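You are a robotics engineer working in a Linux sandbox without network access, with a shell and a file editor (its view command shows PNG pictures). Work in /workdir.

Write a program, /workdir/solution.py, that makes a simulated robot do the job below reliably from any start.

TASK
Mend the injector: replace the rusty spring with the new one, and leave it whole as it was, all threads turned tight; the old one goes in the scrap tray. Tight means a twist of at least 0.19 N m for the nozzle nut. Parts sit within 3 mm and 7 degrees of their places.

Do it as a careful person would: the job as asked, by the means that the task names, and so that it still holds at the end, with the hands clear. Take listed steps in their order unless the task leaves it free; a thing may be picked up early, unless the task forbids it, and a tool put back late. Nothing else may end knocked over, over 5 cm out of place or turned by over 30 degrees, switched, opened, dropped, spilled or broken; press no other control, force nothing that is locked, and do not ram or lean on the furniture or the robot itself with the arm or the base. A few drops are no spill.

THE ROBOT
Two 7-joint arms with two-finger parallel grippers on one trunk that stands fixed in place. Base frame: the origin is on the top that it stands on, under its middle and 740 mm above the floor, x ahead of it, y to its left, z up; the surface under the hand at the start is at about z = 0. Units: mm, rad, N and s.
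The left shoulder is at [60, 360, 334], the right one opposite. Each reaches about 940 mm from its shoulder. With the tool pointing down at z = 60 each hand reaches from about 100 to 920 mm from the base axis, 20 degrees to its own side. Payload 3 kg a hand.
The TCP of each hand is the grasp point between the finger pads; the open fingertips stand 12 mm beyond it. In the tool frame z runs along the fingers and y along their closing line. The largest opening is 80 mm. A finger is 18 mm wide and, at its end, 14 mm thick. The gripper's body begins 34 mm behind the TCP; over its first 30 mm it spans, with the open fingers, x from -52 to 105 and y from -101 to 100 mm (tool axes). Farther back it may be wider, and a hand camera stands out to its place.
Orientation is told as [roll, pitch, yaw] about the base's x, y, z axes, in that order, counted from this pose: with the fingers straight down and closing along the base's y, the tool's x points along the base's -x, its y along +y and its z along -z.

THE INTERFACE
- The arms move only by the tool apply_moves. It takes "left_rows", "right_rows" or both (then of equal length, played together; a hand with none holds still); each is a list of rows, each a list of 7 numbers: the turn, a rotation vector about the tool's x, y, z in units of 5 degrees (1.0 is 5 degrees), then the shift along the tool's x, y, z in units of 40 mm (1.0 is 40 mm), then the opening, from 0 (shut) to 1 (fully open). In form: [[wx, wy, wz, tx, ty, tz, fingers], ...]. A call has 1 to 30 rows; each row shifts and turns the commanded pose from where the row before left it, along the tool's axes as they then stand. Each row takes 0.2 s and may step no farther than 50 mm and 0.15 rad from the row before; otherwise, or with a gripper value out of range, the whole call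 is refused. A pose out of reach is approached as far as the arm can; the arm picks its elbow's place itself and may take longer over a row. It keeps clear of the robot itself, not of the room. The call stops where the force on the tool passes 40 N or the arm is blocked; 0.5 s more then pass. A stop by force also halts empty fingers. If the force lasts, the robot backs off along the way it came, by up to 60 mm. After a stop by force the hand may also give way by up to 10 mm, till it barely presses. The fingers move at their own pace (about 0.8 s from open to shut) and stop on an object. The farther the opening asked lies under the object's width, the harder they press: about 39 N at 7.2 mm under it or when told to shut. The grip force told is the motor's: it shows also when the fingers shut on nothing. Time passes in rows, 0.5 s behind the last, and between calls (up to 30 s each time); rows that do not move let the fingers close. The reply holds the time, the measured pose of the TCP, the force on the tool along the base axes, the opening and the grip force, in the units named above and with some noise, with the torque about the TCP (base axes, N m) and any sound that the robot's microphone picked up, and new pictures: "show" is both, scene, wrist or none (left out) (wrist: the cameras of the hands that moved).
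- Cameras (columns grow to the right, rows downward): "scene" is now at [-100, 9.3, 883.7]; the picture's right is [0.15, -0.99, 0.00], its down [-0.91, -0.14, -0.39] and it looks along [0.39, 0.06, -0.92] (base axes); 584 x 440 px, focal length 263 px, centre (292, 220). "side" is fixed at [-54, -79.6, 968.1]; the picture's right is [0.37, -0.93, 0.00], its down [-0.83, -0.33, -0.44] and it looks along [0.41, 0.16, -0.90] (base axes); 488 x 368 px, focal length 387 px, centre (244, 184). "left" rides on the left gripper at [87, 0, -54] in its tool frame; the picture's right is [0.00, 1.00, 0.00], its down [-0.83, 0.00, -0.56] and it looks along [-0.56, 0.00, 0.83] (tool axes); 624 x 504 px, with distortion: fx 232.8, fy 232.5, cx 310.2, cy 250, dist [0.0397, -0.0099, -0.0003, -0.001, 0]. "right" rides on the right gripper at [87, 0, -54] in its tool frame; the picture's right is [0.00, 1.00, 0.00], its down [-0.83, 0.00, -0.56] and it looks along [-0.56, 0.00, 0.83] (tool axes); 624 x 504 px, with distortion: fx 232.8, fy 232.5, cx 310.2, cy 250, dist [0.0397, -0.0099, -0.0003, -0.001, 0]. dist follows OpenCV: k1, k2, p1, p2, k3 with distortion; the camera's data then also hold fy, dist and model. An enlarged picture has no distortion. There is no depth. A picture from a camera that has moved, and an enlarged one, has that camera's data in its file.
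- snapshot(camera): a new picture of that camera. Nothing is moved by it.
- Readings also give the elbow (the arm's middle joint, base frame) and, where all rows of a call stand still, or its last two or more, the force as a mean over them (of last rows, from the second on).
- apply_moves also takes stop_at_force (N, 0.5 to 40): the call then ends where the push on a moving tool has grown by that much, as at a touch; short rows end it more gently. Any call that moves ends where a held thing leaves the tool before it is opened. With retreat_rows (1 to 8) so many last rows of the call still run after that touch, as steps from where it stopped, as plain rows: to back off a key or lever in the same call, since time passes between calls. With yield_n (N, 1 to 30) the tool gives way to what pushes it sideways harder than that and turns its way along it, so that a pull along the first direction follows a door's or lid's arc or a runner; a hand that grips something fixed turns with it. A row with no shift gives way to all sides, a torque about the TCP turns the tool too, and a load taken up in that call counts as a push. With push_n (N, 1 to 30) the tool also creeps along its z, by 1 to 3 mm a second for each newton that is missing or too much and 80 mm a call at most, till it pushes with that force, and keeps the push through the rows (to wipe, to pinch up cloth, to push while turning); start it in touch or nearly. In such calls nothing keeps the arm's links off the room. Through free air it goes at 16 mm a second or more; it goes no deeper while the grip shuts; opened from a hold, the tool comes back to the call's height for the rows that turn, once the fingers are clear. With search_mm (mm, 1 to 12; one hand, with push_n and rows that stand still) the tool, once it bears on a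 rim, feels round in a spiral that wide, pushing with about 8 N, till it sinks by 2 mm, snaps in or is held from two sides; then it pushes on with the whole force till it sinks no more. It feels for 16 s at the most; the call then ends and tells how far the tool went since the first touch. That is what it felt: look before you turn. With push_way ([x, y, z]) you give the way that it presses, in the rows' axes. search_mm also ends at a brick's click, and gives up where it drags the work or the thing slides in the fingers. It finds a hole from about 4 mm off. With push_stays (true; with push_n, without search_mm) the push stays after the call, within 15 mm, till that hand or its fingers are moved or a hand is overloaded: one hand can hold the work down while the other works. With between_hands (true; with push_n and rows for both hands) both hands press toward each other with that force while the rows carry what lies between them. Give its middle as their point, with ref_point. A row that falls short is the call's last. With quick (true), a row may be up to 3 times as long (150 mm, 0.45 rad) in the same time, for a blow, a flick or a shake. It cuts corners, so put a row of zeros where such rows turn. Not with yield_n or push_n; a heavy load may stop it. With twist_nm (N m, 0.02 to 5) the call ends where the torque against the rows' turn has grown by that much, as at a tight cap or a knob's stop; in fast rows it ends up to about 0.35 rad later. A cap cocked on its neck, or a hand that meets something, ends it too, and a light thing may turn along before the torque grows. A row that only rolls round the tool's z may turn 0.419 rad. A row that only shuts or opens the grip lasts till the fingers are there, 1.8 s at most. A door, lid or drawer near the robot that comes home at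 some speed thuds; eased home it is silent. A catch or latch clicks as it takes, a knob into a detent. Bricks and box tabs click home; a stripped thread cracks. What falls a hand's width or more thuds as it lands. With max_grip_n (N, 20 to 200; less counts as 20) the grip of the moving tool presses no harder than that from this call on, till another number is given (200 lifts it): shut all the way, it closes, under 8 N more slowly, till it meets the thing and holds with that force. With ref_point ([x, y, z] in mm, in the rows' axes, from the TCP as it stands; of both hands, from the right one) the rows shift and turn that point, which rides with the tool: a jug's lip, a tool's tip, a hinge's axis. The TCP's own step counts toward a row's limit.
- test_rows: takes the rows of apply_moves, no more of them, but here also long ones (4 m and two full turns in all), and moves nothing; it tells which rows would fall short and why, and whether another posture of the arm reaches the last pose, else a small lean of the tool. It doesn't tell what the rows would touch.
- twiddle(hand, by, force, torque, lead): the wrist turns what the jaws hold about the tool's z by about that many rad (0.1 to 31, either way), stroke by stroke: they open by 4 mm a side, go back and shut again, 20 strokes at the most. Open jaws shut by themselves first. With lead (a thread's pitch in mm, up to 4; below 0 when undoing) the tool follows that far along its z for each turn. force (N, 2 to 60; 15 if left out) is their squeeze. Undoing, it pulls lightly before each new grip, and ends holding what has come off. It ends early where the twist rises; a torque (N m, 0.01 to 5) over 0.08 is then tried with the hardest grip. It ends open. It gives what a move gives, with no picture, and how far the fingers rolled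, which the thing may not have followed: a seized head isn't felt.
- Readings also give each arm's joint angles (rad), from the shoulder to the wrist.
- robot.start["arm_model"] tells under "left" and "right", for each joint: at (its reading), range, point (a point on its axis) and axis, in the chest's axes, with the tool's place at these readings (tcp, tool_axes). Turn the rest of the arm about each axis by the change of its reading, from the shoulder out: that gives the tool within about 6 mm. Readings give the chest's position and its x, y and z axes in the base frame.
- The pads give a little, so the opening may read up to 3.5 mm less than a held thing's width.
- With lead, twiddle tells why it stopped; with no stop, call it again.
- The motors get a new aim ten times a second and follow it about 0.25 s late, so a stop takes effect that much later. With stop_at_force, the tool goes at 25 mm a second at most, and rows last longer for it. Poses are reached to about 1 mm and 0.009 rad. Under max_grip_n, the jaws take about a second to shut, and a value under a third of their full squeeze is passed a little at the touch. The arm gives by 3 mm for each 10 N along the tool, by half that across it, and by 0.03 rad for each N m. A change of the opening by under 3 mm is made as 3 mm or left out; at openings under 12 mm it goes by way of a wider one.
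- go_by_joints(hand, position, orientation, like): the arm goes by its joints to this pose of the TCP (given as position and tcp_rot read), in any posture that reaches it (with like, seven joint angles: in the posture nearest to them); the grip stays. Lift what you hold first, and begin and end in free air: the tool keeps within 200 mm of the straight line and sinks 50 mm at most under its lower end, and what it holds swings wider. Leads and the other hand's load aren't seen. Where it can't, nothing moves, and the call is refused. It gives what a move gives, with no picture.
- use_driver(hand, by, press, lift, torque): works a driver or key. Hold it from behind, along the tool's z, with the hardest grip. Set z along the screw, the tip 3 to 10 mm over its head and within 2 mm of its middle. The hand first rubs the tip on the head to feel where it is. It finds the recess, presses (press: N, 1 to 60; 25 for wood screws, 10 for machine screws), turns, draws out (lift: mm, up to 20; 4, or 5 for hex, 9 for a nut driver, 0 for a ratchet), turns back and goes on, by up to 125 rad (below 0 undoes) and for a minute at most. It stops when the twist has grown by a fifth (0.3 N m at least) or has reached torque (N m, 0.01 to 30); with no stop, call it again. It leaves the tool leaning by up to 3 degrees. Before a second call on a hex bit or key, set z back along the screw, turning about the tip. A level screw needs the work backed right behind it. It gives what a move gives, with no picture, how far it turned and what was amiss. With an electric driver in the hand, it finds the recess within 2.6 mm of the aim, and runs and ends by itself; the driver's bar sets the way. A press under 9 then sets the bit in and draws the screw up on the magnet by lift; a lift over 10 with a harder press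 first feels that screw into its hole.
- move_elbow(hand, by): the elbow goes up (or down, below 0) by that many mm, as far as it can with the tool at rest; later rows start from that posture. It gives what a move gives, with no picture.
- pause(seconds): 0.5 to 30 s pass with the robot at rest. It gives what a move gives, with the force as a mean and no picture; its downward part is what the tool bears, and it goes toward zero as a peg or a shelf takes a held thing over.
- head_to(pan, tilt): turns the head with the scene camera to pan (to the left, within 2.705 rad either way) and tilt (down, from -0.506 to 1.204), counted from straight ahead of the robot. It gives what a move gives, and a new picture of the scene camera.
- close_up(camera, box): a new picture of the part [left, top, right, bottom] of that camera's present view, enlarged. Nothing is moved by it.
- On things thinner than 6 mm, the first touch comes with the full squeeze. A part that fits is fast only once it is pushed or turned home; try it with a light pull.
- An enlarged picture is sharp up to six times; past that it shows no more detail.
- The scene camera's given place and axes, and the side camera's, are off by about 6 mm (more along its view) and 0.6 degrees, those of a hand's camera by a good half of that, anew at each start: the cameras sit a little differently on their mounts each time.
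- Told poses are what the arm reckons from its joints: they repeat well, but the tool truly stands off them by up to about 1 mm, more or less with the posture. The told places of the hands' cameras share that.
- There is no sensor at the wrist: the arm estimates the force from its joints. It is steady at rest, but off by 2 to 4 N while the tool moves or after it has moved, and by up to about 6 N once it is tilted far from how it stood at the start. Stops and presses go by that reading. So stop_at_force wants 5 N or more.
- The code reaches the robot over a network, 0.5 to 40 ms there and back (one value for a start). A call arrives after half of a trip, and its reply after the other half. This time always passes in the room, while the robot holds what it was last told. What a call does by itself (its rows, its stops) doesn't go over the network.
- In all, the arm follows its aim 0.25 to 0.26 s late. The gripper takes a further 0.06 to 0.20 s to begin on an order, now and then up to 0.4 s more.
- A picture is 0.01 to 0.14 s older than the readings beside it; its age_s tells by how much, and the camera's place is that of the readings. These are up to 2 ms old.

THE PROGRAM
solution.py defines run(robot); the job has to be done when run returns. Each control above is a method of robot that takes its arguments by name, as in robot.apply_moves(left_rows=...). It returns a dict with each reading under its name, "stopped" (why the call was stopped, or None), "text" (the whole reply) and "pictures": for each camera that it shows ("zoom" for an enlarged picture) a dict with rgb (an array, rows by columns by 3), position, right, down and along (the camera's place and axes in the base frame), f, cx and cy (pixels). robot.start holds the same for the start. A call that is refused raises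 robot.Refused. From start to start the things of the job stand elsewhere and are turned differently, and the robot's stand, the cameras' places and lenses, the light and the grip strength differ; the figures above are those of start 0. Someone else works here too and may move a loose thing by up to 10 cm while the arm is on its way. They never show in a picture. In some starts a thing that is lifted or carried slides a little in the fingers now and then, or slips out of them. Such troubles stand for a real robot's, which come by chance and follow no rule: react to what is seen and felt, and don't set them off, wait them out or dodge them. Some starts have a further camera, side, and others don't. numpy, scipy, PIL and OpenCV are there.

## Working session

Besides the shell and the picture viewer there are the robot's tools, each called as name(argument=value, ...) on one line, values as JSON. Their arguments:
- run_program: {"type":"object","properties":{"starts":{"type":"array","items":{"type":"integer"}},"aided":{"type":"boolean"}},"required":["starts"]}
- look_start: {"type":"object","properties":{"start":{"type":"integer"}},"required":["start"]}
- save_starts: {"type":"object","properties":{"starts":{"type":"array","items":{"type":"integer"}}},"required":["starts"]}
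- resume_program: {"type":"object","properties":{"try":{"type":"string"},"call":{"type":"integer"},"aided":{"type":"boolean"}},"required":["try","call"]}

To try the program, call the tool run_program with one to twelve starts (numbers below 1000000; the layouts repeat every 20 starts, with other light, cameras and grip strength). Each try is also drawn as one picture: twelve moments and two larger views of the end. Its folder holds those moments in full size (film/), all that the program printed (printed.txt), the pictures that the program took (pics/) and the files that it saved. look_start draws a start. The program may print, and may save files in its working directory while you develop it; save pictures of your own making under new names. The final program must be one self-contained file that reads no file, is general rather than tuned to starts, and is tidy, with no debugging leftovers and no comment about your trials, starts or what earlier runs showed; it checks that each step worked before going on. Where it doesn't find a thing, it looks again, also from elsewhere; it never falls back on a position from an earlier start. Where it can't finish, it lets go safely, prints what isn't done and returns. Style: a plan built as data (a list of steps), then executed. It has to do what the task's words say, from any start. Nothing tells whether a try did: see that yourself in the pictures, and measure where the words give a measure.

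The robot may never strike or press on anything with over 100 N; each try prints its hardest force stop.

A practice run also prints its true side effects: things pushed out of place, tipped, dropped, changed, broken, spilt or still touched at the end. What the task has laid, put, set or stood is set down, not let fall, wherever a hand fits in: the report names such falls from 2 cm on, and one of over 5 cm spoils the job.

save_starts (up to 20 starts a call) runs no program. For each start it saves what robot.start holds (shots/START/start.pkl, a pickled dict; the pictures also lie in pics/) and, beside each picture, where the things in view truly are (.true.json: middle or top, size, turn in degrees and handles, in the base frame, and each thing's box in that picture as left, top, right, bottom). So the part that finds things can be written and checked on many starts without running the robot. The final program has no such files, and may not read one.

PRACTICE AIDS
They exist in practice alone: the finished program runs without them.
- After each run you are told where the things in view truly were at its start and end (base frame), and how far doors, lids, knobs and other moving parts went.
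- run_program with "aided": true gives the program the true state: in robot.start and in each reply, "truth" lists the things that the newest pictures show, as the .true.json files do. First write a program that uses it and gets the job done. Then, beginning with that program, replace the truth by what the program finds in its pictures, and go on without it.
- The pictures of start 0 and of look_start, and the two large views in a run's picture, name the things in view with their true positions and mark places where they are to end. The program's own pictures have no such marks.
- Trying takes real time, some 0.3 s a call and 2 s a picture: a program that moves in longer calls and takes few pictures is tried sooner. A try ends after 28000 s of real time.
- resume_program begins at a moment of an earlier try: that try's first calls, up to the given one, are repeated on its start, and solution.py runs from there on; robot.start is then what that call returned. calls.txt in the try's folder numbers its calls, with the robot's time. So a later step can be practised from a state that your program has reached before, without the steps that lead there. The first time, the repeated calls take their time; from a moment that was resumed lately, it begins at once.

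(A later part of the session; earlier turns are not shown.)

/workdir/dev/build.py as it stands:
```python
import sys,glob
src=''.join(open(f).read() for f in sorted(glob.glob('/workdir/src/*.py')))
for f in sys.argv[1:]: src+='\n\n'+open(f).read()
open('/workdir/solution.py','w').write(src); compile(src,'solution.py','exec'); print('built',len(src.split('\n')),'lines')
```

run_program(starts=[106,107,108,109,110,111,112])

```text
start 106: the program ran to its end; ended at 583 s after 192 calls; force stops 0; side effects: none; picture: runs/032_start106/film.png
truly, at the start (base frame, mm): new spring middle [336.0, -70.0, 15.0], turned -74.0 degrees; nozzle nut middle [305.0, 30.0, 126.0], turned -90.0 degrees; scrap tray top [155.0, -59.0, 4.0], turned -124.0 degrees; leaflet middle [519.0, -20.0, 133.0], turned -97.0 degrees; carton middle [582.0, -331.0, 23.0], turned -93.0 degrees; grease tin middle [690.0, -318.0, 30.0], turned -89.0 degrees; carton middle [575.0, -440.0, 20.0], turned -95.0 degrees; carton middle [571.0, 406.0, 28.0], turned -88.0 degrees
truly, at the end (base frame, mm): new spring middle [305.0, 30.0, 111.0], turned -86.0 degrees; nozzle middle [305.0, 30.0, 164.0], turned -135.0 degrees; nozzle nut middle [305.0, 30.0, 126.0], turned -8.0 degrees; rusty spring middle [150.0, -65.0, 19.0], turned -140.0 degrees; scrap tray top [155.0, -59.0, 4.0], turned -124.0 degrees; leaflet middle [519.0, -20.0, 133.0], turned -97.0 degrees; scrap tray middle [155.0, -59.0, 14.0], turned -124.0 degrees
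Step: find the injector, the new spring and the tray.
Step: unscrew the nozzle nut and set it aside.
Step: set the nozzle aside.
Step: set the spring cage aside.
Step: rest the spring seat on the nut.
Step: put the rusty spring in the scrap tray.
Step: fit the new spring.
Step: fit the spring seat.
Step: fit the spring cage.
Step: fit the nozzle.
Step: set the nozzle nut on its thread.
Step: screw the nozzle nut tight.
Step: take the hand clear.
The injector is mended.

start 107: the program ran to its end; ended at 586 s after 189 calls; force stops 0; side effects: none; picture: runs/032_start107/film.png
truly, at the start (base frame, mm): new spring middle [617.0, 44.0, 15.0], turned -22.0 degrees; nozzle middle [595.0, -130.0, 164.0], turned 90.0 degrees; nozzle nut middle [595.0, -130.0, 126.0], turned 90.0 degrees; scrap tray top [727.0, -188.0, 4.0], turned 95.0 degrees; leaflet middle [336.0, -184.0, 133.0], turned 83.0 degrees
truly, at the end (base frame, mm): new spring middle [595.0, -131.0, 111.0], turned -31.0 degrees; nozzle middle [595.0, -130.0, 164.0], turned 66.0 degrees; nozzle nut middle [595.0, -130.0, 126.0], turned 4.0 degrees; rusty spring middle [728.0, -191.0, 19.0], turned 36.0 degrees; scrap tray top [727.0, -188.0, 4.0], turned 95.0 degrees; leaflet middle [336.0, -184.0, 133.0], turned 83.0 degrees; scrap tray middle [727.0, -188.0, 14.0], turned 95.0 degrees
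Step: find the injector, the new spring and the tray.
Step: unscrew the nozzle nut and set it aside.
Step: set the nozzle aside.
Step: set the spring cage aside.
Step: rest the spring seat on the nut.
Step: put the rusty spring in the scrap tray.
Step: fit the new spring.
Step: fit the spring seat.
Step: fit the spring cage.
Step: fit the nozzle.
Step: set the nozzle nut on its thread.
Step: screw the nozzle nut tight.
Step: take the hand clear.
The injector is mended.

start 108: the program ran to its end; ended at 814 s after 285 calls; force stops 0; side effects: none; picture: runs/032_start108/film.png
truly, at the start (base frame, mm): new spring middle [735.0, -49.0, 15.0], turned -85.0 degrees; nozzle middle [595.0, -130.0, 164.0], turned 90.0 degrees; nozzle nut middle [595.0, -130.0, 126.0], turned 90.0 degrees; scrap tray top [521.0, 104.0, 4.0], turned 127.0 degrees; scrap tray middle [521.0, 104.0, 14.0], turned 127.0 degrees; leaflet middle [307.0, -163.0, 133.0], turned 83.0 degrees
truly, at the end (base frame, mm): new spring middle [595.0, -131.0, 111.0], turned -91.0 degrees; nozzle middle [595.0, -130.0, 164.0], turned 71.0 degrees; nozzle nut middle [595.0, -130.0, 126.0], turned 6.0 degrees; rusty spring middle [524.0, 101.0, 19.0], turned 116.0 degrees; scrap tray top [521.0, 104.0, 4.0], turned 127.0 degrees; leaflet middle [307.0, -163.0, 133.0], turned 83.0 degrees; scrap tray middle [521.0, 104.0, 14.0], turned 127.0 degrees
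Step: find the injector, the new spring and the tray.
Step: unscrew the nozzle nut and set it aside.
Step: set the nozzle aside.
Step: set the spring cage aside.
Step: rest the spring seat on the nut.
Taking stock: the spring seat is not in the fingers.
Step: rest the spring seat on the nut.
Taking stock: the spring seat is not in the fingers.
Step: put the rusty spring in the scrap tray.
Step: fit the new spring.
Step: fit the spring seat.
Step: fit the spring seat.
Step: fit the spring cage.
Step: fit the nozzle.
Step: set the nozzle nut on its thread.
Step: screw the nozzle nut tight.
Step: take the hand clear.
The injector is mended.

start 109: the program ran to its end; ended at 724 s after 242 calls; force stops 0; side effects: none; picture: runs/032_start109/film.png
truly, at the start (base frame, mm): new spring middle [651.0, -204.0, 15.0], turned -119.0 degrees; nozzle middle [695.0, -230.0, 164.0], turned 90.0 degrees; nozzle nut middle [695.0, -230.0, 126.0], turned 90.0 degrees; scrap tray top [662.0, -12.0, 4.0], turned -2.0 degrees; leaflet middle [458.0, -315.0, 133.0], turned 89.0 degrees; carton middle [418.0, 131.0, 23.0], turned 87.0 degrees; grease tin middle [310.0, 117.0, 30.0], turned 91.0 degrees; carton middle [425.0, 240.0, 20.0], turned 85.0 degrees; carton middle [429.0, -606.0, 28.0], turned 92.0 degrees
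truly, at the end (base frame, mm): new spring middle [695.0, -229.0, 111.0], turned -120.0 degrees; nozzle middle [696.0, -230.0, 164.0], turned -45.0 degrees; nozzle nut middle [695.0, -230.0, 126.0], turned 5.0 degrees; rusty spring middle [665.0, -17.0, 19.0], turned 58.0 degrees; scrap tray top [662.0, -12.0, 4.0], turned -2.0 degrees; leaflet middle [458.0, -315.0, 133.0], turned 89.0 degrees; scrap tray middle [662.0, -12.0, 14.0], turned -2.0 degrees
Step: find the injector, the new spring and the tray.
Step: unscrew the nozzle nut and set it aside.
Step: set the nozzle aside.
Step: set the spring cage aside.
Step: rest the spring seat on the nut.
Step: put the rusty spring in the scrap tray.
Step: fit the new spring.
Step: fit the spring seat.
Step: fit the spring cage.
Step: fit the nozzle.
Taking stock: the nozzle is not in the fingers.
Step: fit the nozzle.
Step: set the nozzle nut on its thread.
Step: screw the nozzle nut tight.
Step: take the hand clear.
The injector is mended.

start 110: the program ran to its end; ended at 595 s after 198 calls; force stops 0; side effects: none; picture: runs/032_start110/film.png
truly, at the start (base frame, mm): new spring middle [261.0, 40.0, 15.0], turned 51.0 degrees; nozzle nut middle [305.0, 130.0, 126.0], turned -90.0 degrees; scrap tray top [273.0, -106.0, 4.0], turned -72.0 degrees; carton middle [571.0, 506.0, 28.0], turned -88.0 degrees; leaflet middle [558.0, 157.0, 133.0], turned -101.0 degrees; cleaner spray can middle [673.0, 605.0, 100.0], turned -94.0 degrees; lapping tin middle [678.0, 517.0, 23.0], turned -91.0 degrees; carton middle [575.0, 610.0, 23.0], turned -95.0 degrees; carton middle [582.0, -231.0, 23.0], turned -93.0 degrees; grease tin middle [690.0, -217.0, 30.0], turned -89.0 degrees
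truly, at the end (base frame, mm): new spring middle [305.0, 130.0, 111.0], turned 84.0 degrees; nozzle middle [305.0, 130.0, 164.0], turned -81.0 degrees; nozzle nut middle [305.0, 130.0, 126.0], turned -13.0 degrees; rusty spring middle [267.0, -111.0, 19.0], turned 168.0 degrees; scrap tray top [273.0, -106.0, 4.0], turned -72.0 degrees; leaflet middle [558.0, 157.0, 133.0], turned -101.0 degrees; scrap tray middle [273.0, -106.0, 14.0], turned -72.0 degrees
Step: find the injector, the new spring and the tray.
Step: unscrew the nozzle nut and set it aside.
Step: set the nozzle aside.
Step: set the spring cage aside.
Step: rest the spring seat on the nut.
Step: put the rusty spring in the scrap tray.
Step: fit the new spring.
Step: fit the spring seat.
Step: fit the spring cage.
Step: fit the nozzle.
Step: set the nozzle nut on its thread.
Step: screw the nozzle nut tight.
Step: take the hand clear.
The injector is mended.

start 111: the program ran to its end; ended at 592 s after 189 calls; force stops 0; side effects: none; picture: runs/032_start111/film.png
truly, at the start (base frame, mm): new spring middle [719.0, -77.0, 15.0], turned -63.0 degrees; nozzle middle [595.0, -130.0, 164.0], turned 90.0 degrees; nozzle nut middle [595.0, -130.0, 126.0], turned 90.0 degrees; scrap tray top [703.0, -199.0, 4.0], turned 100.0 degrees; leaflet middle [329.0, -98.0, 133.0], turned 95.0 degrees; carton middle [329.0, -506.0, 28.0], turned 92.0 degrees
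truly, at the end (base frame, mm): new spring middle [595.0, -130.0, 111.0], turned -63.0 degrees; nozzle middle [596.0, -130.0, 164.0], turned 86.0 degrees; nozzle nut middle [595.0, -130.0, 126.0], turned 178.0 degrees; rusty spring middle [705.0, -201.0, 19.0], turned -13.0 degrees; scrap tray top [703.0, -199.0, 4.0], turned 100.0 degrees; scrap tray middle [703.0, -199.0, 14.0], turned 100.0 degrees; leaflet middle [329.0, -98.0, 133.0], turned 95.0 degrees
Step: find the injector, the new spring and the tray.
Step: unscrew the nozzle nut and set it aside.
Step: set the nozzle aside.
Step: set the spring cage aside.
Step: rest the spring seat on the nut.
Step: put the rusty spring in the scrap tray.
Step: fit the new spring.
Step: fit the spring seat.
Step: fit the spring cage.
Step: fit the nozzle.
Step: set the nozzle nut on its thread.
Step: screw the nozzle nut tight.
Step: take the hand clear.
The injector is mended.

start 112: the program ran to its end; ended at 662 s after 219 calls; force stops 0; side effects: none; picture: runs/032_start112/film.png
truly, at the start (base frame, mm): new spring middle [157.0, 228.0, 15.0], turned 114.0 degrees; nozzle nut middle [205.0, 230.0, 126.0], turned -90.0 degrees; scrap tray top [197.0, 41.0, 4.0], turned -174.0 degrees; leaflet middle [493.0, 278.0, 133.0], turned -95.0 degrees; cleaner spray can middle [573.0, 705.0, 100.0], turned -94.0 degrees; grease tin middle [590.0, -118.0, 30.0], turned -89.0 degrees; carton middle [482.0, -131.0, 23.0], turned -93.0 degrees; carton middle [471.0, 606.0, 28.0], turned -88.0 degrees; lapping tin middle [578.0, 617.0, 23.0], turned -91.0 degrees
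truly, at the end (base frame, mm): new spring middle [205.0, 229.0, 111.0], turned 87.0 degrees; nozzle middle [205.0, 230.0, 164.0], turned -134.0 degrees; nozzle nut middle [205.0, 230.0, 126.0], turned -114.0 degrees; rusty spring middle [198.0, 41.0, 19.0], turned -83.0 degrees; scrap tray top [197.0, 41.0, 4.0], turned -174.0 degrees; leaflet middle [493.0, 278.0, 133.0], turned -95.0 degrees; scrap tray middle [197.0, 41.0, 14.0], turned -174.0 degrees
Step: find the injector, the new spring and the tray.
Step: unscrew the nozzle nut and set it aside.
Step: set the nozzle aside.
Step: set the spring cage aside.
Step: rest the spring seat on the nut.
Step: put the rusty spring in the scrap tray.
Step: fit the new spring.
Step: fit the spring seat.
Step: fit the spring cage.
Step: fit the nozzle.
Step: set the nozzle nut on its thread.
Taking stock: the nozzle nut is not in the fingers.
Step: set the nozzle nut on its thread.
Step: screw the nozzle nut tight.
Step: take the hand clear.
The injector is mended.
```

run_program(starts=[113,114,115,116,117,118,119])

```text
start 113: the program ran to its end; ended at 574 s after 189 calls; force stops 0; side effects: none; picture: runs/033_start113/film.png
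truly, at the start (base frame, mm): new spring middle [517.0, -97.0, 15.0], turned 137.0 degrees; nozzle middle [595.0, -130.0, 164.0], turned 90.0 degrees; nozzle nut middle [595.0, -130.0, 126.0], turned 90.0 degrees; scrap tray top [606.0, 63.0, 4.0], turned 104.0 degrees; leaflet middle [346.0, -140.0, 133.0], turned 84.0 degrees; carton middle [329.0, -506.0, 28.0], turned 92.0 degrees; scrap tray middle [606.0, 63.0, 14.0], turned 104.0 degrees
truly, at the end (base frame, mm): new spring middle [595.0, -130.0, 111.0], turned 145.0 degrees; nozzle middle [595.0, -130.0, 164.0], turned 17.0 degrees; nozzle nut middle [595.0, -130.0, 126.0], turned 30.0 degrees; rusty spring middle [606.0, 63.0, 19.0], turned 40.0 degrees; scrap tray top [606.0, 63.0, 4.0], turned 104.0 degrees; leaflet middle [346.0, -140.0, 133.0], turned 84.0 degrees; scrap tray middle [606.0, 63.0, 14.0], turned 104.0 degrees
Step: find the injector, the new spring and the tray.
Step: unscrew the nozzle nut and set it aside.
Step: set the nozzle aside.
Step: set the spring cage aside.
Step: rest the spring seat on the nut.
Step: put the rusty spring in the scrap tray.
Step: fit the new spring.
Step: fit the spring seat.
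Step: fit the spring cage.
Step: fit the nozzle.
Step: set the nozzle nut on its thread.
Step: screw the nozzle nut tight.
Step: take the hand clear.
The injector is mended.

start 114: the program ran to its end; ended at 723 s after 245 calls; force stops 0; side effects: none; picture: runs/033_start114/film.png
truly, at the start (base frame, mm): new spring middle [706.0, -159.0, 15.0], turned -75.0 degrees; nozzle middle [595.0, -130.0, 164.0], turned 90.0 degrees; nozzle nut middle [595.0, -130.0, 126.0], turned 90.0 degrees; scrap tray top [492.0, 128.0, 4.0], turned 53.0 degrees; leaflet middle [347.0, -190.0, 133.0], turned 88.0 degrees; scrap tray middle [492.0, 128.0, 14.0], turned 53.0 degrees; carton middle [329.0, -506.0, 28.0], turned 92.0 degrees; carton middle [318.0, 231.0, 23.0], turned 87.0 degrees; cleaner spray can middle [227.0, -605.0, 100.0], turned 86.0 degrees; lapping tin middle [222.0, -517.0, 23.0], turned 89.0 degrees; carton middle [325.0, -610.0, 23.0], turned 85.0 degrees
truly, at the end (base frame, mm): new spring middle [595.0, -131.0, 111.0], turned -87.0 degrees; nozzle middle [595.0, -130.0, 164.0], turned -24.0 degrees; nozzle nut middle [595.0, -130.0, 126.0], turned 24.0 degrees; rusty spring middle [492.0, 127.0, 14.0], turned 64.0 degrees; scrap tray top [492.0, 128.0, 4.0], turned 53.0 degrees; leaflet middle [347.0, -190.0, 133.0], turned 88.0 degrees; scrap tray middle [492.0, 128.0, 14.0], turned 53.0 degrees
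Step: find the injector, the new spring and the tray.
Step: unscrew the nozzle nut and set it aside.
Step: set the nozzle aside.
Step: set the spring cage aside.
Step: rest the spring seat on the nut.
Step: put the rusty spring in the scrap tray.
Taking stock: the rusty spring is not in the fingers.
Step: put the rusty spring in the scrap tray.
Step: fit the new spring.
Step: fit the spring seat.
Step: fit the spring cage.
Step: fit the nozzle.
Step: set the nozzle nut on its thread.
Step: screw the nozzle nut tight.
Step: take the hand clear.
The injector is mended.

start 115: the program ran to its end; ended at 612 s after 190 calls; force stops 0; side effects: none; picture: runs/033_start115/film.png
truly, at the start (base frame, mm): new spring middle [291.0, -100.0, 15.0], turned -122.0 degrees; nozzle nut middle [305.0, 30.0, 126.0], turned -90.0 degrees; scrap tray top [189.0, 40.0, 4.0], turned 98.0 degrees; leaflet middle [567.0, -26.0, 133.0], turned -95.0 degrees; carton middle [582.0, -331.0, 23.0], turned -93.0 degrees; grease tin middle [690.0, -317.0, 30.0], turned -89.0 degrees
truly, at the end (base frame, mm): new spring middle [305.0, 31.0, 111.0], turned -123.0 degrees; nozzle middle [305.0, 31.0, 164.0], turned -106.0 degrees; nozzle nut middle [305.0, 30.0, 126.0], turned 146.0 degrees; rusty spring middle [187.0, 42.0, 19.0], turned -156.0 degrees; scrap tray top [189.0, 40.0, 4.0], turned 98.0 degrees; scrap tray middle [189.0, 40.0, 14.0], turned 98.0 degrees; leaflet middle [567.0, -26.0, 133.0], turned -95.0 degrees
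Step: find the injector, the new spring and the tray.
Step: unscrew the nozzle nut and set it aside.
Step: set the nozzle aside.
Step: set the spring cage aside.
Step: rest the spring seat on the nut.
Step: put the rusty spring in the scrap tray.
Step: fit the new spring.
Step: fit the spring seat.
Step: fit the spring cage.
Step: fit the nozzle.
Step: set the nozzle nut on its thread.
Step: screw the nozzle nut tight.
Step: take the hand clear.
The injector is mended.

start 116: the program ran to its end; ended at 835 s after 293 calls; force stops 0; side effects: none; picture: runs/033_start116/film.png
truly, at the start (base frame, mm): new spring middle [380.0, -10.0, 15.0], turned -70.0 degrees; nozzle nut middle [305.0, 30.0, 126.0], turned -90.0 degrees; scrap tray top [191.0, -50.0, 4.0], turned -147.0 degrees; leaflet middle [548.0, 110.0, 133.0], turned -89.0 degrees; grease tin middle [690.0, -317.0, 30.0], turned -89.0 degrees; carton middle [571.0, 406.0, 28.0], turned -88.0 degrees; cleaner spray can middle [673.0, 505.0, 100.0], turned -94.0 degrees; carton middle [582.0, -331.0, 23.0], turned -93.0 degrees; lapping tin middle [678.0, 417.0, 23.0], turned -91.0 degrees; carton middle [575.0, 510.0, 23.0], turned -95.0 degrees; carton middle [845.0, 467.0, 65.0], turned 86.0 degrees; carton middle [575.0, -440.0, 20.0], turned -95.0 degrees
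truly, at the end (base frame, mm): new spring middle [305.0, 30.0, 111.0], turned -59.0 degrees; nozzle middle [305.0, 31.0, 164.0], turned -161.0 degrees; nozzle nut middle [305.0, 30.0, 126.0], turned 162.0 degrees; rusty spring middle [189.0, -54.0, 19.0], turned -97.0 degrees; scrap tray top [191.0, -50.0, 4.0], turned -147.0 degrees; leaflet middle [548.0, 110.0, 133.0], turned -89.0 degrees; scrap tray middle [191.0, -50.0, 14.0], turned -147.0 degrees
Step: find the injector, the new spring and the tray.
Step: unscrew the nozzle nut and set it aside.
Step: set the nozzle aside.
Step: set the spring cage aside.
Step: rest the spring seat on the nut.
Step: put the rusty spring in the scrap tray.
Step: fit the new spring.
Step: fit the spring seat.
Step: fit the spring cage.
Step: fit the nozzle.
Taking stock: the nozzle is not in the fingers.
Step: fit the nozzle.
Step: set the nozzle nut on its thread.
Taking stock: the nozzle nut is not in the fingers.
Step: set the nozzle nut on its thread.
Step: screw the nozzle nut tight.
Step: take the hand clear.
The injector is mended.

start 117: the program ran to its end; ended at 573 s after 189 calls; force stops 1, the hardest at 40 N; side effects: none; picture: runs/033_start117/film.png
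truly, at the start (base frame, mm): new spring middle [550.0, -194.0, 15.0], turned 9.0 degrees; nozzle middle [595.0, -130.0, 164.0], turned 90.0 degrees; nozzle nut middle [595.0, -130.0, 126.0], turned 90.0 degrees; scrap tray top [751.0, 47.0, 4.0], turned 15.0 degrees; scrap tray middle [751.0, 47.0, 14.0], turned 15.0 degrees; leaflet middle [342.0, -80.0, 133.0], turned 94.0 degrees
truly, at the end (base frame, mm): new spring middle [595.0, -130.0, 111.0], turned 20.0 degrees; nozzle middle [595.0, -130.0, 164.0], turned 54.0 degrees; nozzle nut middle [595.0, -130.0, 126.0], turned -142.0 degrees; rusty spring middle [754.0, 53.0, 19.0], turned 79.0 degrees; scrap tray top [751.0, 47.0, 4.0], turned 15.0 degrees; leaflet middle [342.0, -80.0, 133.0], turned 94.0 degrees; scrap tray middle [751.0, 47.0, 14.0], turned 15.0 degrees
Step: find the injector, the new spring and the tray.
Step: unscrew the nozzle nut and set it aside.
Step: set the nozzle aside.
Step: set the spring cage aside.
Step: rest the spring seat on the nut.
Step: put the rusty spring in the scrap tray.
Step: fit the new spring.
Step: fit the spring seat.
Step: fit the spring cage.
Step: fit the nozzle.
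Step: set the nozzle nut on its thread.
Step: screw the nozzle nut tight.
Step: take the hand clear.
The injector is mended.

start 118: the program ran to its end; ended at 937 s after 313 calls; force stops 1, the hardest at 40 N; side effects: inj nut on the floor; picture: runs/033_start118/film.png
truly, at the start (base frame, mm): new spring middle [537.0, -152.0, 15.0], turned -139.0 degrees; nozzle middle [595.0, -130.0, 164.0], turned 90.0 degrees; nozzle nut middle [595.0, -130.0, 126.0], turned 90.0 degrees; scrap tray top [557.0, 132.0, 4.0], turned 115.0 degrees; leaflet middle [326.0, -140.0, 133.0], turned 90.0 degrees; scrap tray middle [557.0, 132.0, 14.0], turned 115.0 degrees; carton middle [329.0, -506.0, 28.0], turned 92.0 degrees; carton middle [318.0, 231.0, 23.0], turned 87.0 degrees
truly, at the end (base frame, mm): new spring middle [595.0, -130.0, 111.0], turned -120.0 degrees; spring cage middle [594.0, -131.0, 120.0], turned 99.0 degrees; nozzle middle [595.0, -131.0, 164.0], turned 57.0 degrees; nozzle nut middle [1670.0, 664.0, -721.0], turned 89.0 degrees; rusty spring middle [558.0, 131.0, 19.0], turned 44.0 degrees; scrap tray top [557.0, 132.0, 4.0], turned 115.0 degrees
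Step: find the injector, the new spring and the tray.
Step: unscrew the nozzle nut and set it aside.
Step: set the nozzle aside.
Step: set the spring cage aside.
Step: rest the spring seat on the nut.
Step: put the rusty spring in the scrap tray.
Step: fit the new spring.
Step: fit the spring seat.
Step: fit the spring cage.
Step: fit the nozzle.
Taking stock: the nozzle is not in the fingers.
Step: fit the nozzle.
Step: set the nozzle nut on its thread.
Taking stock: the nozzle nut is not in the fingers.
Stopped: the nozzle nut is not to be seen. Not done: set the nozzle nut on its thread; screw the nozzle nut tight; take the hand clear.

start 119: the program ran to its end; ended at 567 s after 189 calls; force stops 0; side effects: none; picture: runs/033_start119/film.png
truly, at the start (base frame, mm): new spring middle [712.0, -77.0, 15.0], turned -60.0 degrees; nozzle middle [595.0, -130.0, 164.0], turned 90.0 degrees; nozzle nut middle [595.0, -130.0, 126.0], turned 90.0 degrees; scrap tray top [523.0, 56.0, 4.0], turned 56.0 degrees; leaflet middle [316.0, -162.0, 133.0], turned 94.0 degrees; scrap tray middle [523.0, 56.0, 14.0], turned 56.0 degrees; carton middle [329.0, -506.0, 28.0], turned 92.0 degrees
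truly, at the end (base frame, mm): new spring middle [595.0, -130.0, 111.0], turned -53.0 degrees; nozzle middle [595.0, -130.0, 164.0], turned 79.0 degrees; nozzle nut middle [595.0, -130.0, 126.0], turned -154.0 degrees; rusty spring middle [522.0, 54.0, 19.0], turned 135.0 degrees; scrap tray top [523.0, 56.0, 4.0], turned 56.0 degrees; leaflet middle [316.0, -162.0, 133.0], turned 94.0 degrees; scrap tray middle [523.0, 56.0, 14.0], turned 56.0 degrees
Step: find the injector, the new spring and the tray.
Step: unscrew the nozzle nut and set it aside.
Step: set the nozzle aside.
Step: set the spring cage aside.
Step: rest the spring seat on the nut.
Step: put the rusty spring in the scrap tray.
Step: fit the new spring.
Step: fit the spring seat.
Step: fit the spring cage.
Step: fit the nozzle.
Step: set the nozzle nut on its thread.
Step: screw the nozzle nut tight.
Step: take the hand clear.
The injector is mended.
```

```bash
cd /workdir && python3 dev/build.py >/dev/null && cmp solution.py runs/033_start118/solution.py && echo same; ls runs/033_start118/pics | grep png | tail -62 | tr '\n' ' '; echo; awk '$1>=205 && $1<=260' runs/033_start118/calls.txt | tr '\n' ';'; echo; cat dev/pics.py; cat dev/hook.py
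```

```text
same
192_zoom.png 195_zoom.png 197_zoom.png 200_zoom.png 203_zoom.png 205_zoom.png 207_zoom.png 209_zoom.png 211_zoom.png 214_zoom.png 216_zoom.png 221_zoom.png 224_zoom.png 229_zoom.png 231_zoom.png 236_zoom.png 244_right.png 246_right.png 248_right.png 250_zoom.png 252_zoom.png 257_zoom.png 259_zoom.png 260_zoom.png 262_zoom.png 263_zoom.png 267_zoom.png 268_zoom.png 270_zoom.png 272_zoom.png 274_zoom.png 276_zoom.png 278_zoom.png 280_zoom.png 282_zoom.png 285_zoom.png 287_zoom.png 289_zoom.png 291_zoom.png 293_zoom.png 296_zoom.png 299_zoom.png 301_zoom.png 303_zoom.png 308_zoom.png 310_zoom.png 312_zoom.png 314_zoom.png 317_zoom.png 319_zoom.png 321_zoom.png 323_zoom.png 325_zoom.png 328_zoom.png 330_zoom.png 332_zoom.png 335_zoom.png 337_zoom.png 339_zoom.png 343_zoom.png 346_zoom.png 348_zoom.png 
205 551.5 s apply_moves;206 553.4 s apply_moves;207 555.1 s apply_moves;208 555.1 s close_up;209 557.9 s apply_moves;210 559.0 s apply_moves;211 560.3 s apply_moves;212 562.1 s apply_moves;213 563.2 s apply_moves;214 569.4 s apply_moves;215 569.4 s snapshot;216 573.7 s apply_moves;217 573.7 s snapshot;218 577.9 s apply_moves;219 577.9 s snapshot;220 584.5 s apply_moves;221 584.5 s close_up;222 591.0 s apply_moves;223 591.0 s close_up;224 592.3 s move_elbow;225 601.6 s apply_moves;226 602.5 s apply_moves;227 602.5 s close_up;228 607.7 s apply_moves;229 607.7 s close_up;230 607.9 s close_up;231 613.8 s apply_moves;232 613.8 s close_up;233 614.0 s close_up;234 622.8 s apply_moves;235 623.7 s apply_moves;236 623.7 s close_up;237 623.9 s close_up;238 629.9 s apply_moves;239 629.9 s close_up;240 632.6 s apply_moves;241 632.6 s close_up;242 635.1 s apply_moves;243 635.1 s close_up;244 637.5 s apply_moves;245 637.5 s close_up;246 642.7 s apply_moves;247 642.7 s close_up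;248 648.0 s apply_moves;249 648.0 s close_up;250 652.7 s apply_moves;251 652.7 s close_up;252 670.7 s apply_moves;253 670.7 s close_up;254 676.1 s apply_moves;255 676.1 s close_up;256 681.5 s apply_moves;257 681.5 s close_up;258 698.9 s apply_moves;259 699.0 s close_up;260 703.0 s apply_moves;
import sys,glob; exec(open('/workdir/dev/lib.py').read())
d=sys.argv[1]; fs=[glob.glob(f'/workdir/runs/{d}/pics/{int(n):03d}_*.png')[0] for n in sys.argv[2:]]
sheet([np.array(Image.open(f).convert('RGB')) for f in fs],cols=min(len(fs),3),w=520,labels=sys.argv[2:])
# ---- practice-only instrumentation
import pickle,time,sys,copy,traceback
np.set_printoptions(suppress=True,linewidth=220,precision=1)
LOGF=open('log.txt','w'); FITS=[]; D=dict(truth={},n=0,t=0,job=None,pic=0)
def say(*a): print(f"[{D['n']} {D['t']:.0f}s]",*a,file=LOGF,flush=True)
class Spy:
    def __init__(s,r): s.r=r; s.start=r.start; s.Refused=r.Refused; s.note(r.start)
    def note(s,r):
        for t in r.get('truth') or []:
            if 'centre' in t:
                old=D['truth'].get(t['name']); j=D['job']; D['truth'][t['name']]=(t,D['n'])
                if old and j and t['name'] not in('carton',j.held) and np.linalg.norm(np.array(t['centre'])-old[0]['centre'])>6: say('TRUTH',t['name'],t['centre'],t['tilt'])
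    def __getattr__(s,k):
        f=getattr(s.r,k)
        def g(**kw):
            r=f(**kw); D['n']+=1; D['t']=r.get('time',D['t']); s.note(r)
            known=('time','left_','right_','chest','head pan')
            extra=[l for l in r['text'].split('\n') if not l.startswith(known) and 'joints allow' not in l] if k not in('close_up','snapshot') else []
            j=D['job']; h=j.arm.hand if j and j.arm else 'right'
            if extra or r.get('stopped') or 'stop_at_force' in kw or 'max_grip_n' in kw or k in('twiddle','move_elbow'):
                say(' ',k,{a:b for a,b in kw.items() if 'rows' not in a and a not in('position','like','orientation')},r.get(h+'_position'),'F',r.get(h+'_ft_force'),'M',r.get(h+'_moment'),'gap',r.get(h+'_finger_gap'),r.get(h+'_grasp_force'),extra,*([(np.array(r[h+'_joint angles'])*57.3).round()] if k in('twiddle','move_elbow') else []))
            return r
        return g
def _wrap(cls,name,show=None):
    f=getattr(cls,name)
    def g(self,*a,**k):
        if show is None: say(name,*[x for x in a if isinstance(x,str)])
        r=f(self,*a,**k)
        if show: say(' ',name,show(self,a,r))
        return r
    setattr(cls,name,g)
for _n in('take','fit_on','set_down','seek','let_go','unscrew','take_stock','rake','confirm'): _wrap(Job,_n)
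_wrap(Job,'calibrate',lambda s,a,r:(len(a[0]),s.arm.mount[:3],np.degrees(s.arm.mount[3:]),r))
_wrap(Job,'inspect',lambda s,a,r:(a[0],a[1],r.middle,round(r.lean),round(r.score,2)))
_wrap(Job,'sight_held',lambda s,a,r:(s.hold.foot,s.hold.axis*57.3))
def _rated(s,a,r):
    c,w=r; i=c.argmin()
    if c[i]==np.inf: return 'NO WAY',a[0][0],len(a[0]),s.joints*57.3
    q=s.joints; R=[]
    for k,P in enumerate(legs_of(w[i:i+1])):
        Q,_=s.chain.follow(q,P); q=Q[:,-1]; R.append(round(min(room_for_hand(P,a[2],a[3],k!=1)[0],room_for_arm(s.chain,Q,a[3])[0])))
    return f"{a[0][i]} z {w[i,1:3,2].round()} room {R} slack {s.chain.slack(q)[0]:.2f} cost {c[i]:.0f} q {(q[0]*57.3).round()}"
_wrap(Arm,'rate',_rated)
_search=search
def search(*a):
    r=_search(*a); say('  search',a[1][0][0],r[0],round(r[1],2)); return r
_fit=fit
NAMES={id(NUT):['nozzle nut'],id(NOZZLE):['nozzle'],id(CAGE):['spring cage'],id(SEAT):['spring seat'],id(SPRING):['new spring','rusty spring'],id(BODY):['body']}
def fit(views,guess,span,doubt,pivot=None,axes=np.eye(3),others=()):
    view=views[-1]; r=_fit(views,guess,span,doubt,pivot,axes,others); who=sys._getframe(1).f_code.co_name; who='recognise' if who=='<listcomp>' else who
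    mid=r.at(r.shape.height/2); ts=[D['truth'][n][0] for n in NAMES[id(r.shape)] if n in D['truth'] and D['truth'][n][1]==D['n']]
    t=min(ts,key=lambda t:np.linalg.norm(mid-t['centre'])) if ts else None
    say(f"   fit#{len(FITS)} {who} {t['name'] if t else NAMES[id(r.shape)][0]} {r.score:.2f}",r.foot,'moved',r.foot-guess.foot,f'lean {r.lean:.1f}',*(('ERR',mid-t['centre'],t['tilt']) if t else ()))
    vs=[dict(v.__dict__,maps={},rgb=None) for v in views]
    FITS.append(dict(who=who,views=vs,name=NAMES[id(r.shape)][0],guess=(guess.foot,guess.axis),found=(r.foot,r.axis,r.score),span=span,doubt=doubt,pivot=pivot,axes=axes,others=[(NAMES[id(o.shape)][0],o.foot,o.axis) if isinstance(o,Solid) else ('block',o.__dict__) for o in others],truth=t))
    return r
_run=run; _init=Job.__init__
def _i(self,robot): _init(self,robot); D['job']=self
Job.__init__=_i
_print=print
def print(*a,**k):
    if 'file' in k: return _print(*a,**k)
    say('>>',*a)
    if not str(a[0]).startswith('Step:'): _print(*a)
def run(robot):
    t0=time.time(); c0=time.process_time()
    D['job']=None
    try: _run(Spy(robot))
    except Exception: say(traceback.format_exc()); _print('CRASH',traceback.format_exc()[-300:])
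    finally:
        done={}; KEEP=[]
        for f in FITS:
          for v in f['views']:
            p=v['picture']; KEEP.append(p)
            if id(p) not in done: done[id(p)]=dict(p,rgb=cv2.imencode('.jpg',p['rgb'],[cv2.IMWRITE_JPEG_QUALITY,97,cv2.IMWRITE_JPEG_SAMPLING_FACTOR,cv2.IMWRITE_JPEG_SAMPLING_FACTOR_444])[1])
            v['picture']=done[id(p)]
        pickle.dump(FITS,open('fits.pkl','wb')); _print('real',round(time.time()-t0),'cpu',round(time.process_time()-c0),'MB',__import__('resource').getrusage(0).ru_maxrss//1024)
```

View /workdir/runs/033_start118/film.png

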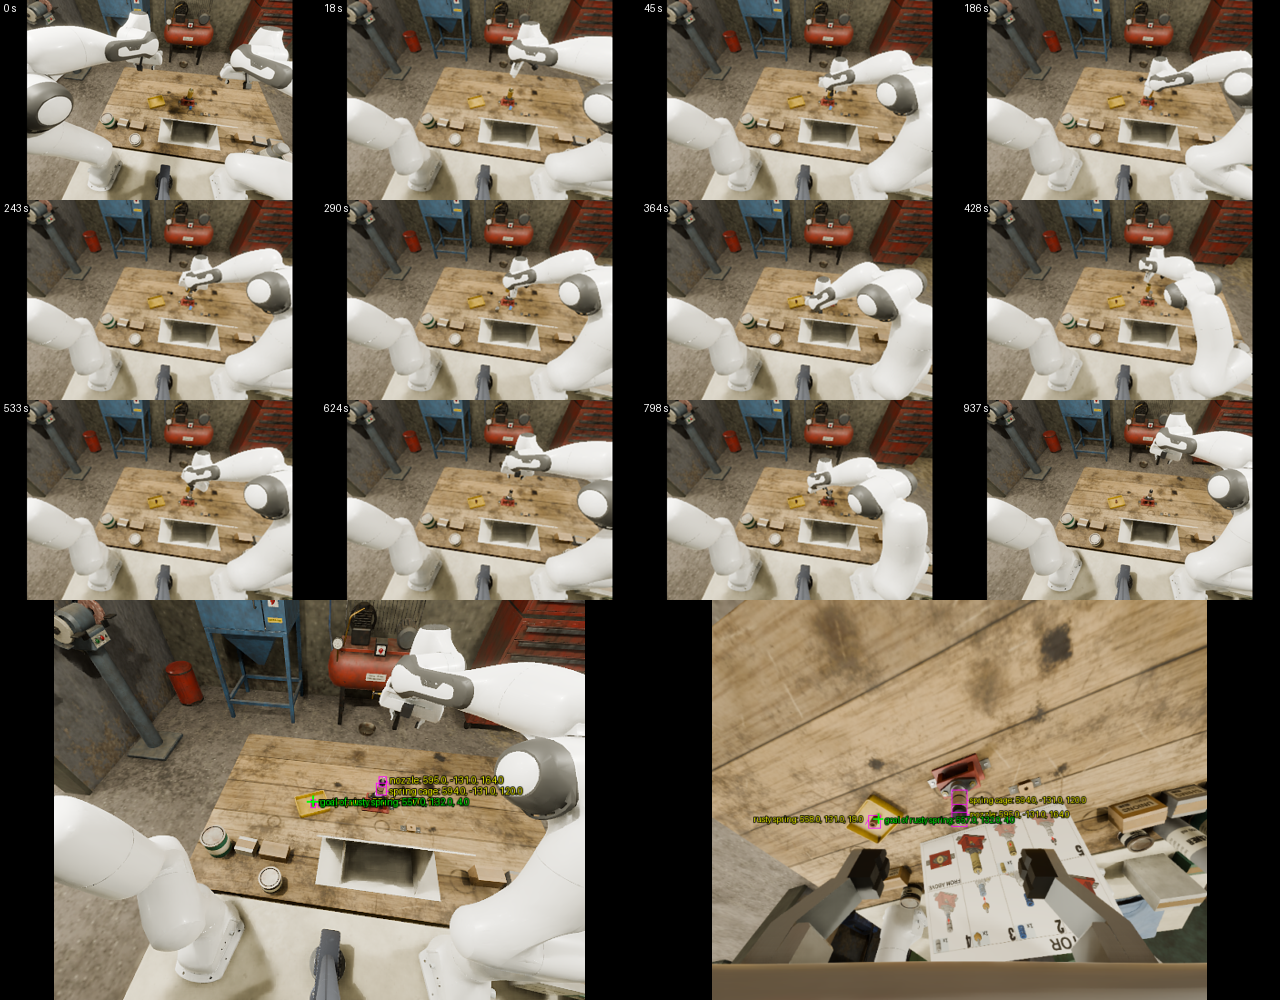

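```bash
cd /workdir && python3 dev/pics.py 033_start118 224 229 231 236 244 246; awk '$1>=185 && $1<=214' runs/033_start118/calls.txt | tr '\n' ';'; cp solution.py dev/solution_031_final.py
```

```text
185 499.7 s close_up;186 506.4 s apply_moves;187 506.4 s close_up;188 520.7 s apply_moves;189 520.7 s close_up;190 521.9 s apply_moves;191 524.7 s apply_moves;192 526.2 s apply_moves;193 527.9 s apply_moves;194 527.9 s close_up;195 533.4 s apply_moves;196 533.4 s close_up;197 535.0 s apply_moves;198 536.9 s apply_moves;199 538.2 s apply_moves;200 539.8 s apply_moves;201 539.8 s close_up;202 547.5 s apply_moves;203 547.5 s close_up;204 548.8 s apply_moves;205 551.5 s apply_moves;206 553.4 s apply_moves;207 555.1 s apply_moves;208 555.1 s close_up;209 557.9 s apply_moves;210 559.0 s apply_moves;211 560.3 s apply_moves;212 562.1 s apply_moves;213 563.2 s apply_moves;214 569.4 s apply_moves;
```

View /tmp/m.png

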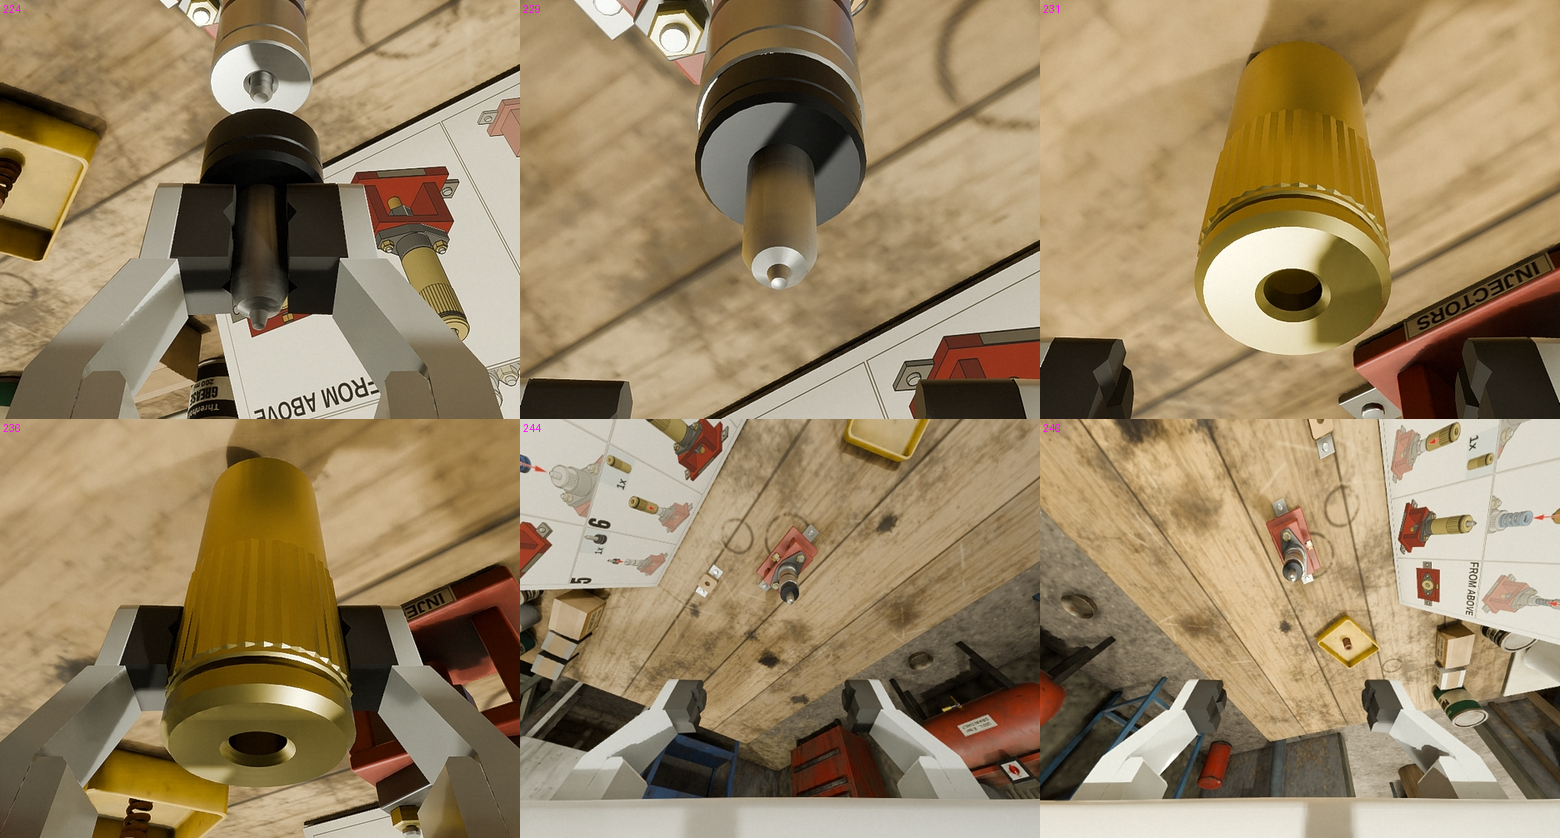

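```bash
cd /workdir && python3 dev/build.py dev/hook.py
```

```text
built 1767 lines
```

run_program(starts=[117,118], aided=true)

```text
start 117: the program ran to its end; ended at 597 s after 189 calls; force stops 0; side effects: none; picture: runs/034_start117/film.png
truly, at the start (base frame, mm): new spring middle [550.0, -194.0, 15.0], turned 9.0 degrees; nozzle middle [595.0, -130.0, 164.0], turned 90.0 degrees; nozzle nut middle [595.0, -130.0, 126.0], turned 90.0 degrees; scrap tray top [751.0, 47.0, 4.0], turned 15.0 degrees; scrap tray middle [751.0, 47.0, 14.0], turned 15.0 degrees; leaflet middle [342.0, -80.0, 133.0], turned 94.0 degrees
truly, at the end (base frame, mm): new spring middle [594.0, -130.0, 111.0], turned 4.0 degrees; nozzle middle [594.0, -130.0, 164.0], turned 14.0 degrees; nozzle nut middle [595.0, -130.0, 126.0], turned 47.0 degrees; rusty spring middle [752.0, 53.0, 19.0], turned 75.0 degrees; scrap tray top [751.0, 47.0, 4.0], turned 15.0 degrees; leaflet middle [342.0, -80.0, 133.0], turned 94.0 degrees; scrap tray middle [751.0, 47.0, 14.0], turned 15.0 degrees
The injector is mended.
real 495 cpu 62 MB 495

start 118: the program ran to its end; ended at 582 s after 189 calls; force stops 0; side effects: none; picture: runs/034_start118/film.png
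truly, at the start (base frame, mm): new spring middle [537.0, -152.0, 15.0], turned -139.0 degrees; nozzle middle [595.0, -130.0, 164.0], turned 90.0 degrees; nozzle nut middle [595.0, -130.0, 126.0], turned 90.0 degrees; scrap tray top [557.0, 132.0, 4.0], turned 115.0 degrees; leaflet middle [326.0, -140.0, 133.0], turned 90.0 degrees; scrap tray middle [557.0, 132.0, 14.0], turned 115.0 degrees; carton middle [329.0, -506.0, 28.0], turned 92.0 degrees; carton middle [318.0, 231.0, 23.0], turned 87.0 degrees
truly, at the end (base frame, mm): new spring middle [595.0, -130.0, 111.0], turned -121.0 degrees; nozzle middle [595.0, -130.0, 164.0], turned 60.0 degrees; nozzle nut middle [595.0, -130.0, 126.0], turned 27.0 degrees; rusty spring middle [558.0, 131.0, 19.0], turned 66.0 degrees; scrap tray top [557.0, 132.0, 4.0], turned 115.0 degrees; leaflet middle [326.0, -140.0, 133.0], turned 90.0 degrees; scrap tray middle [557.0, 132.0, 14.0], turned 115.0 degrees
The injector is mended.
real 466 cpu 54 MB 453
```

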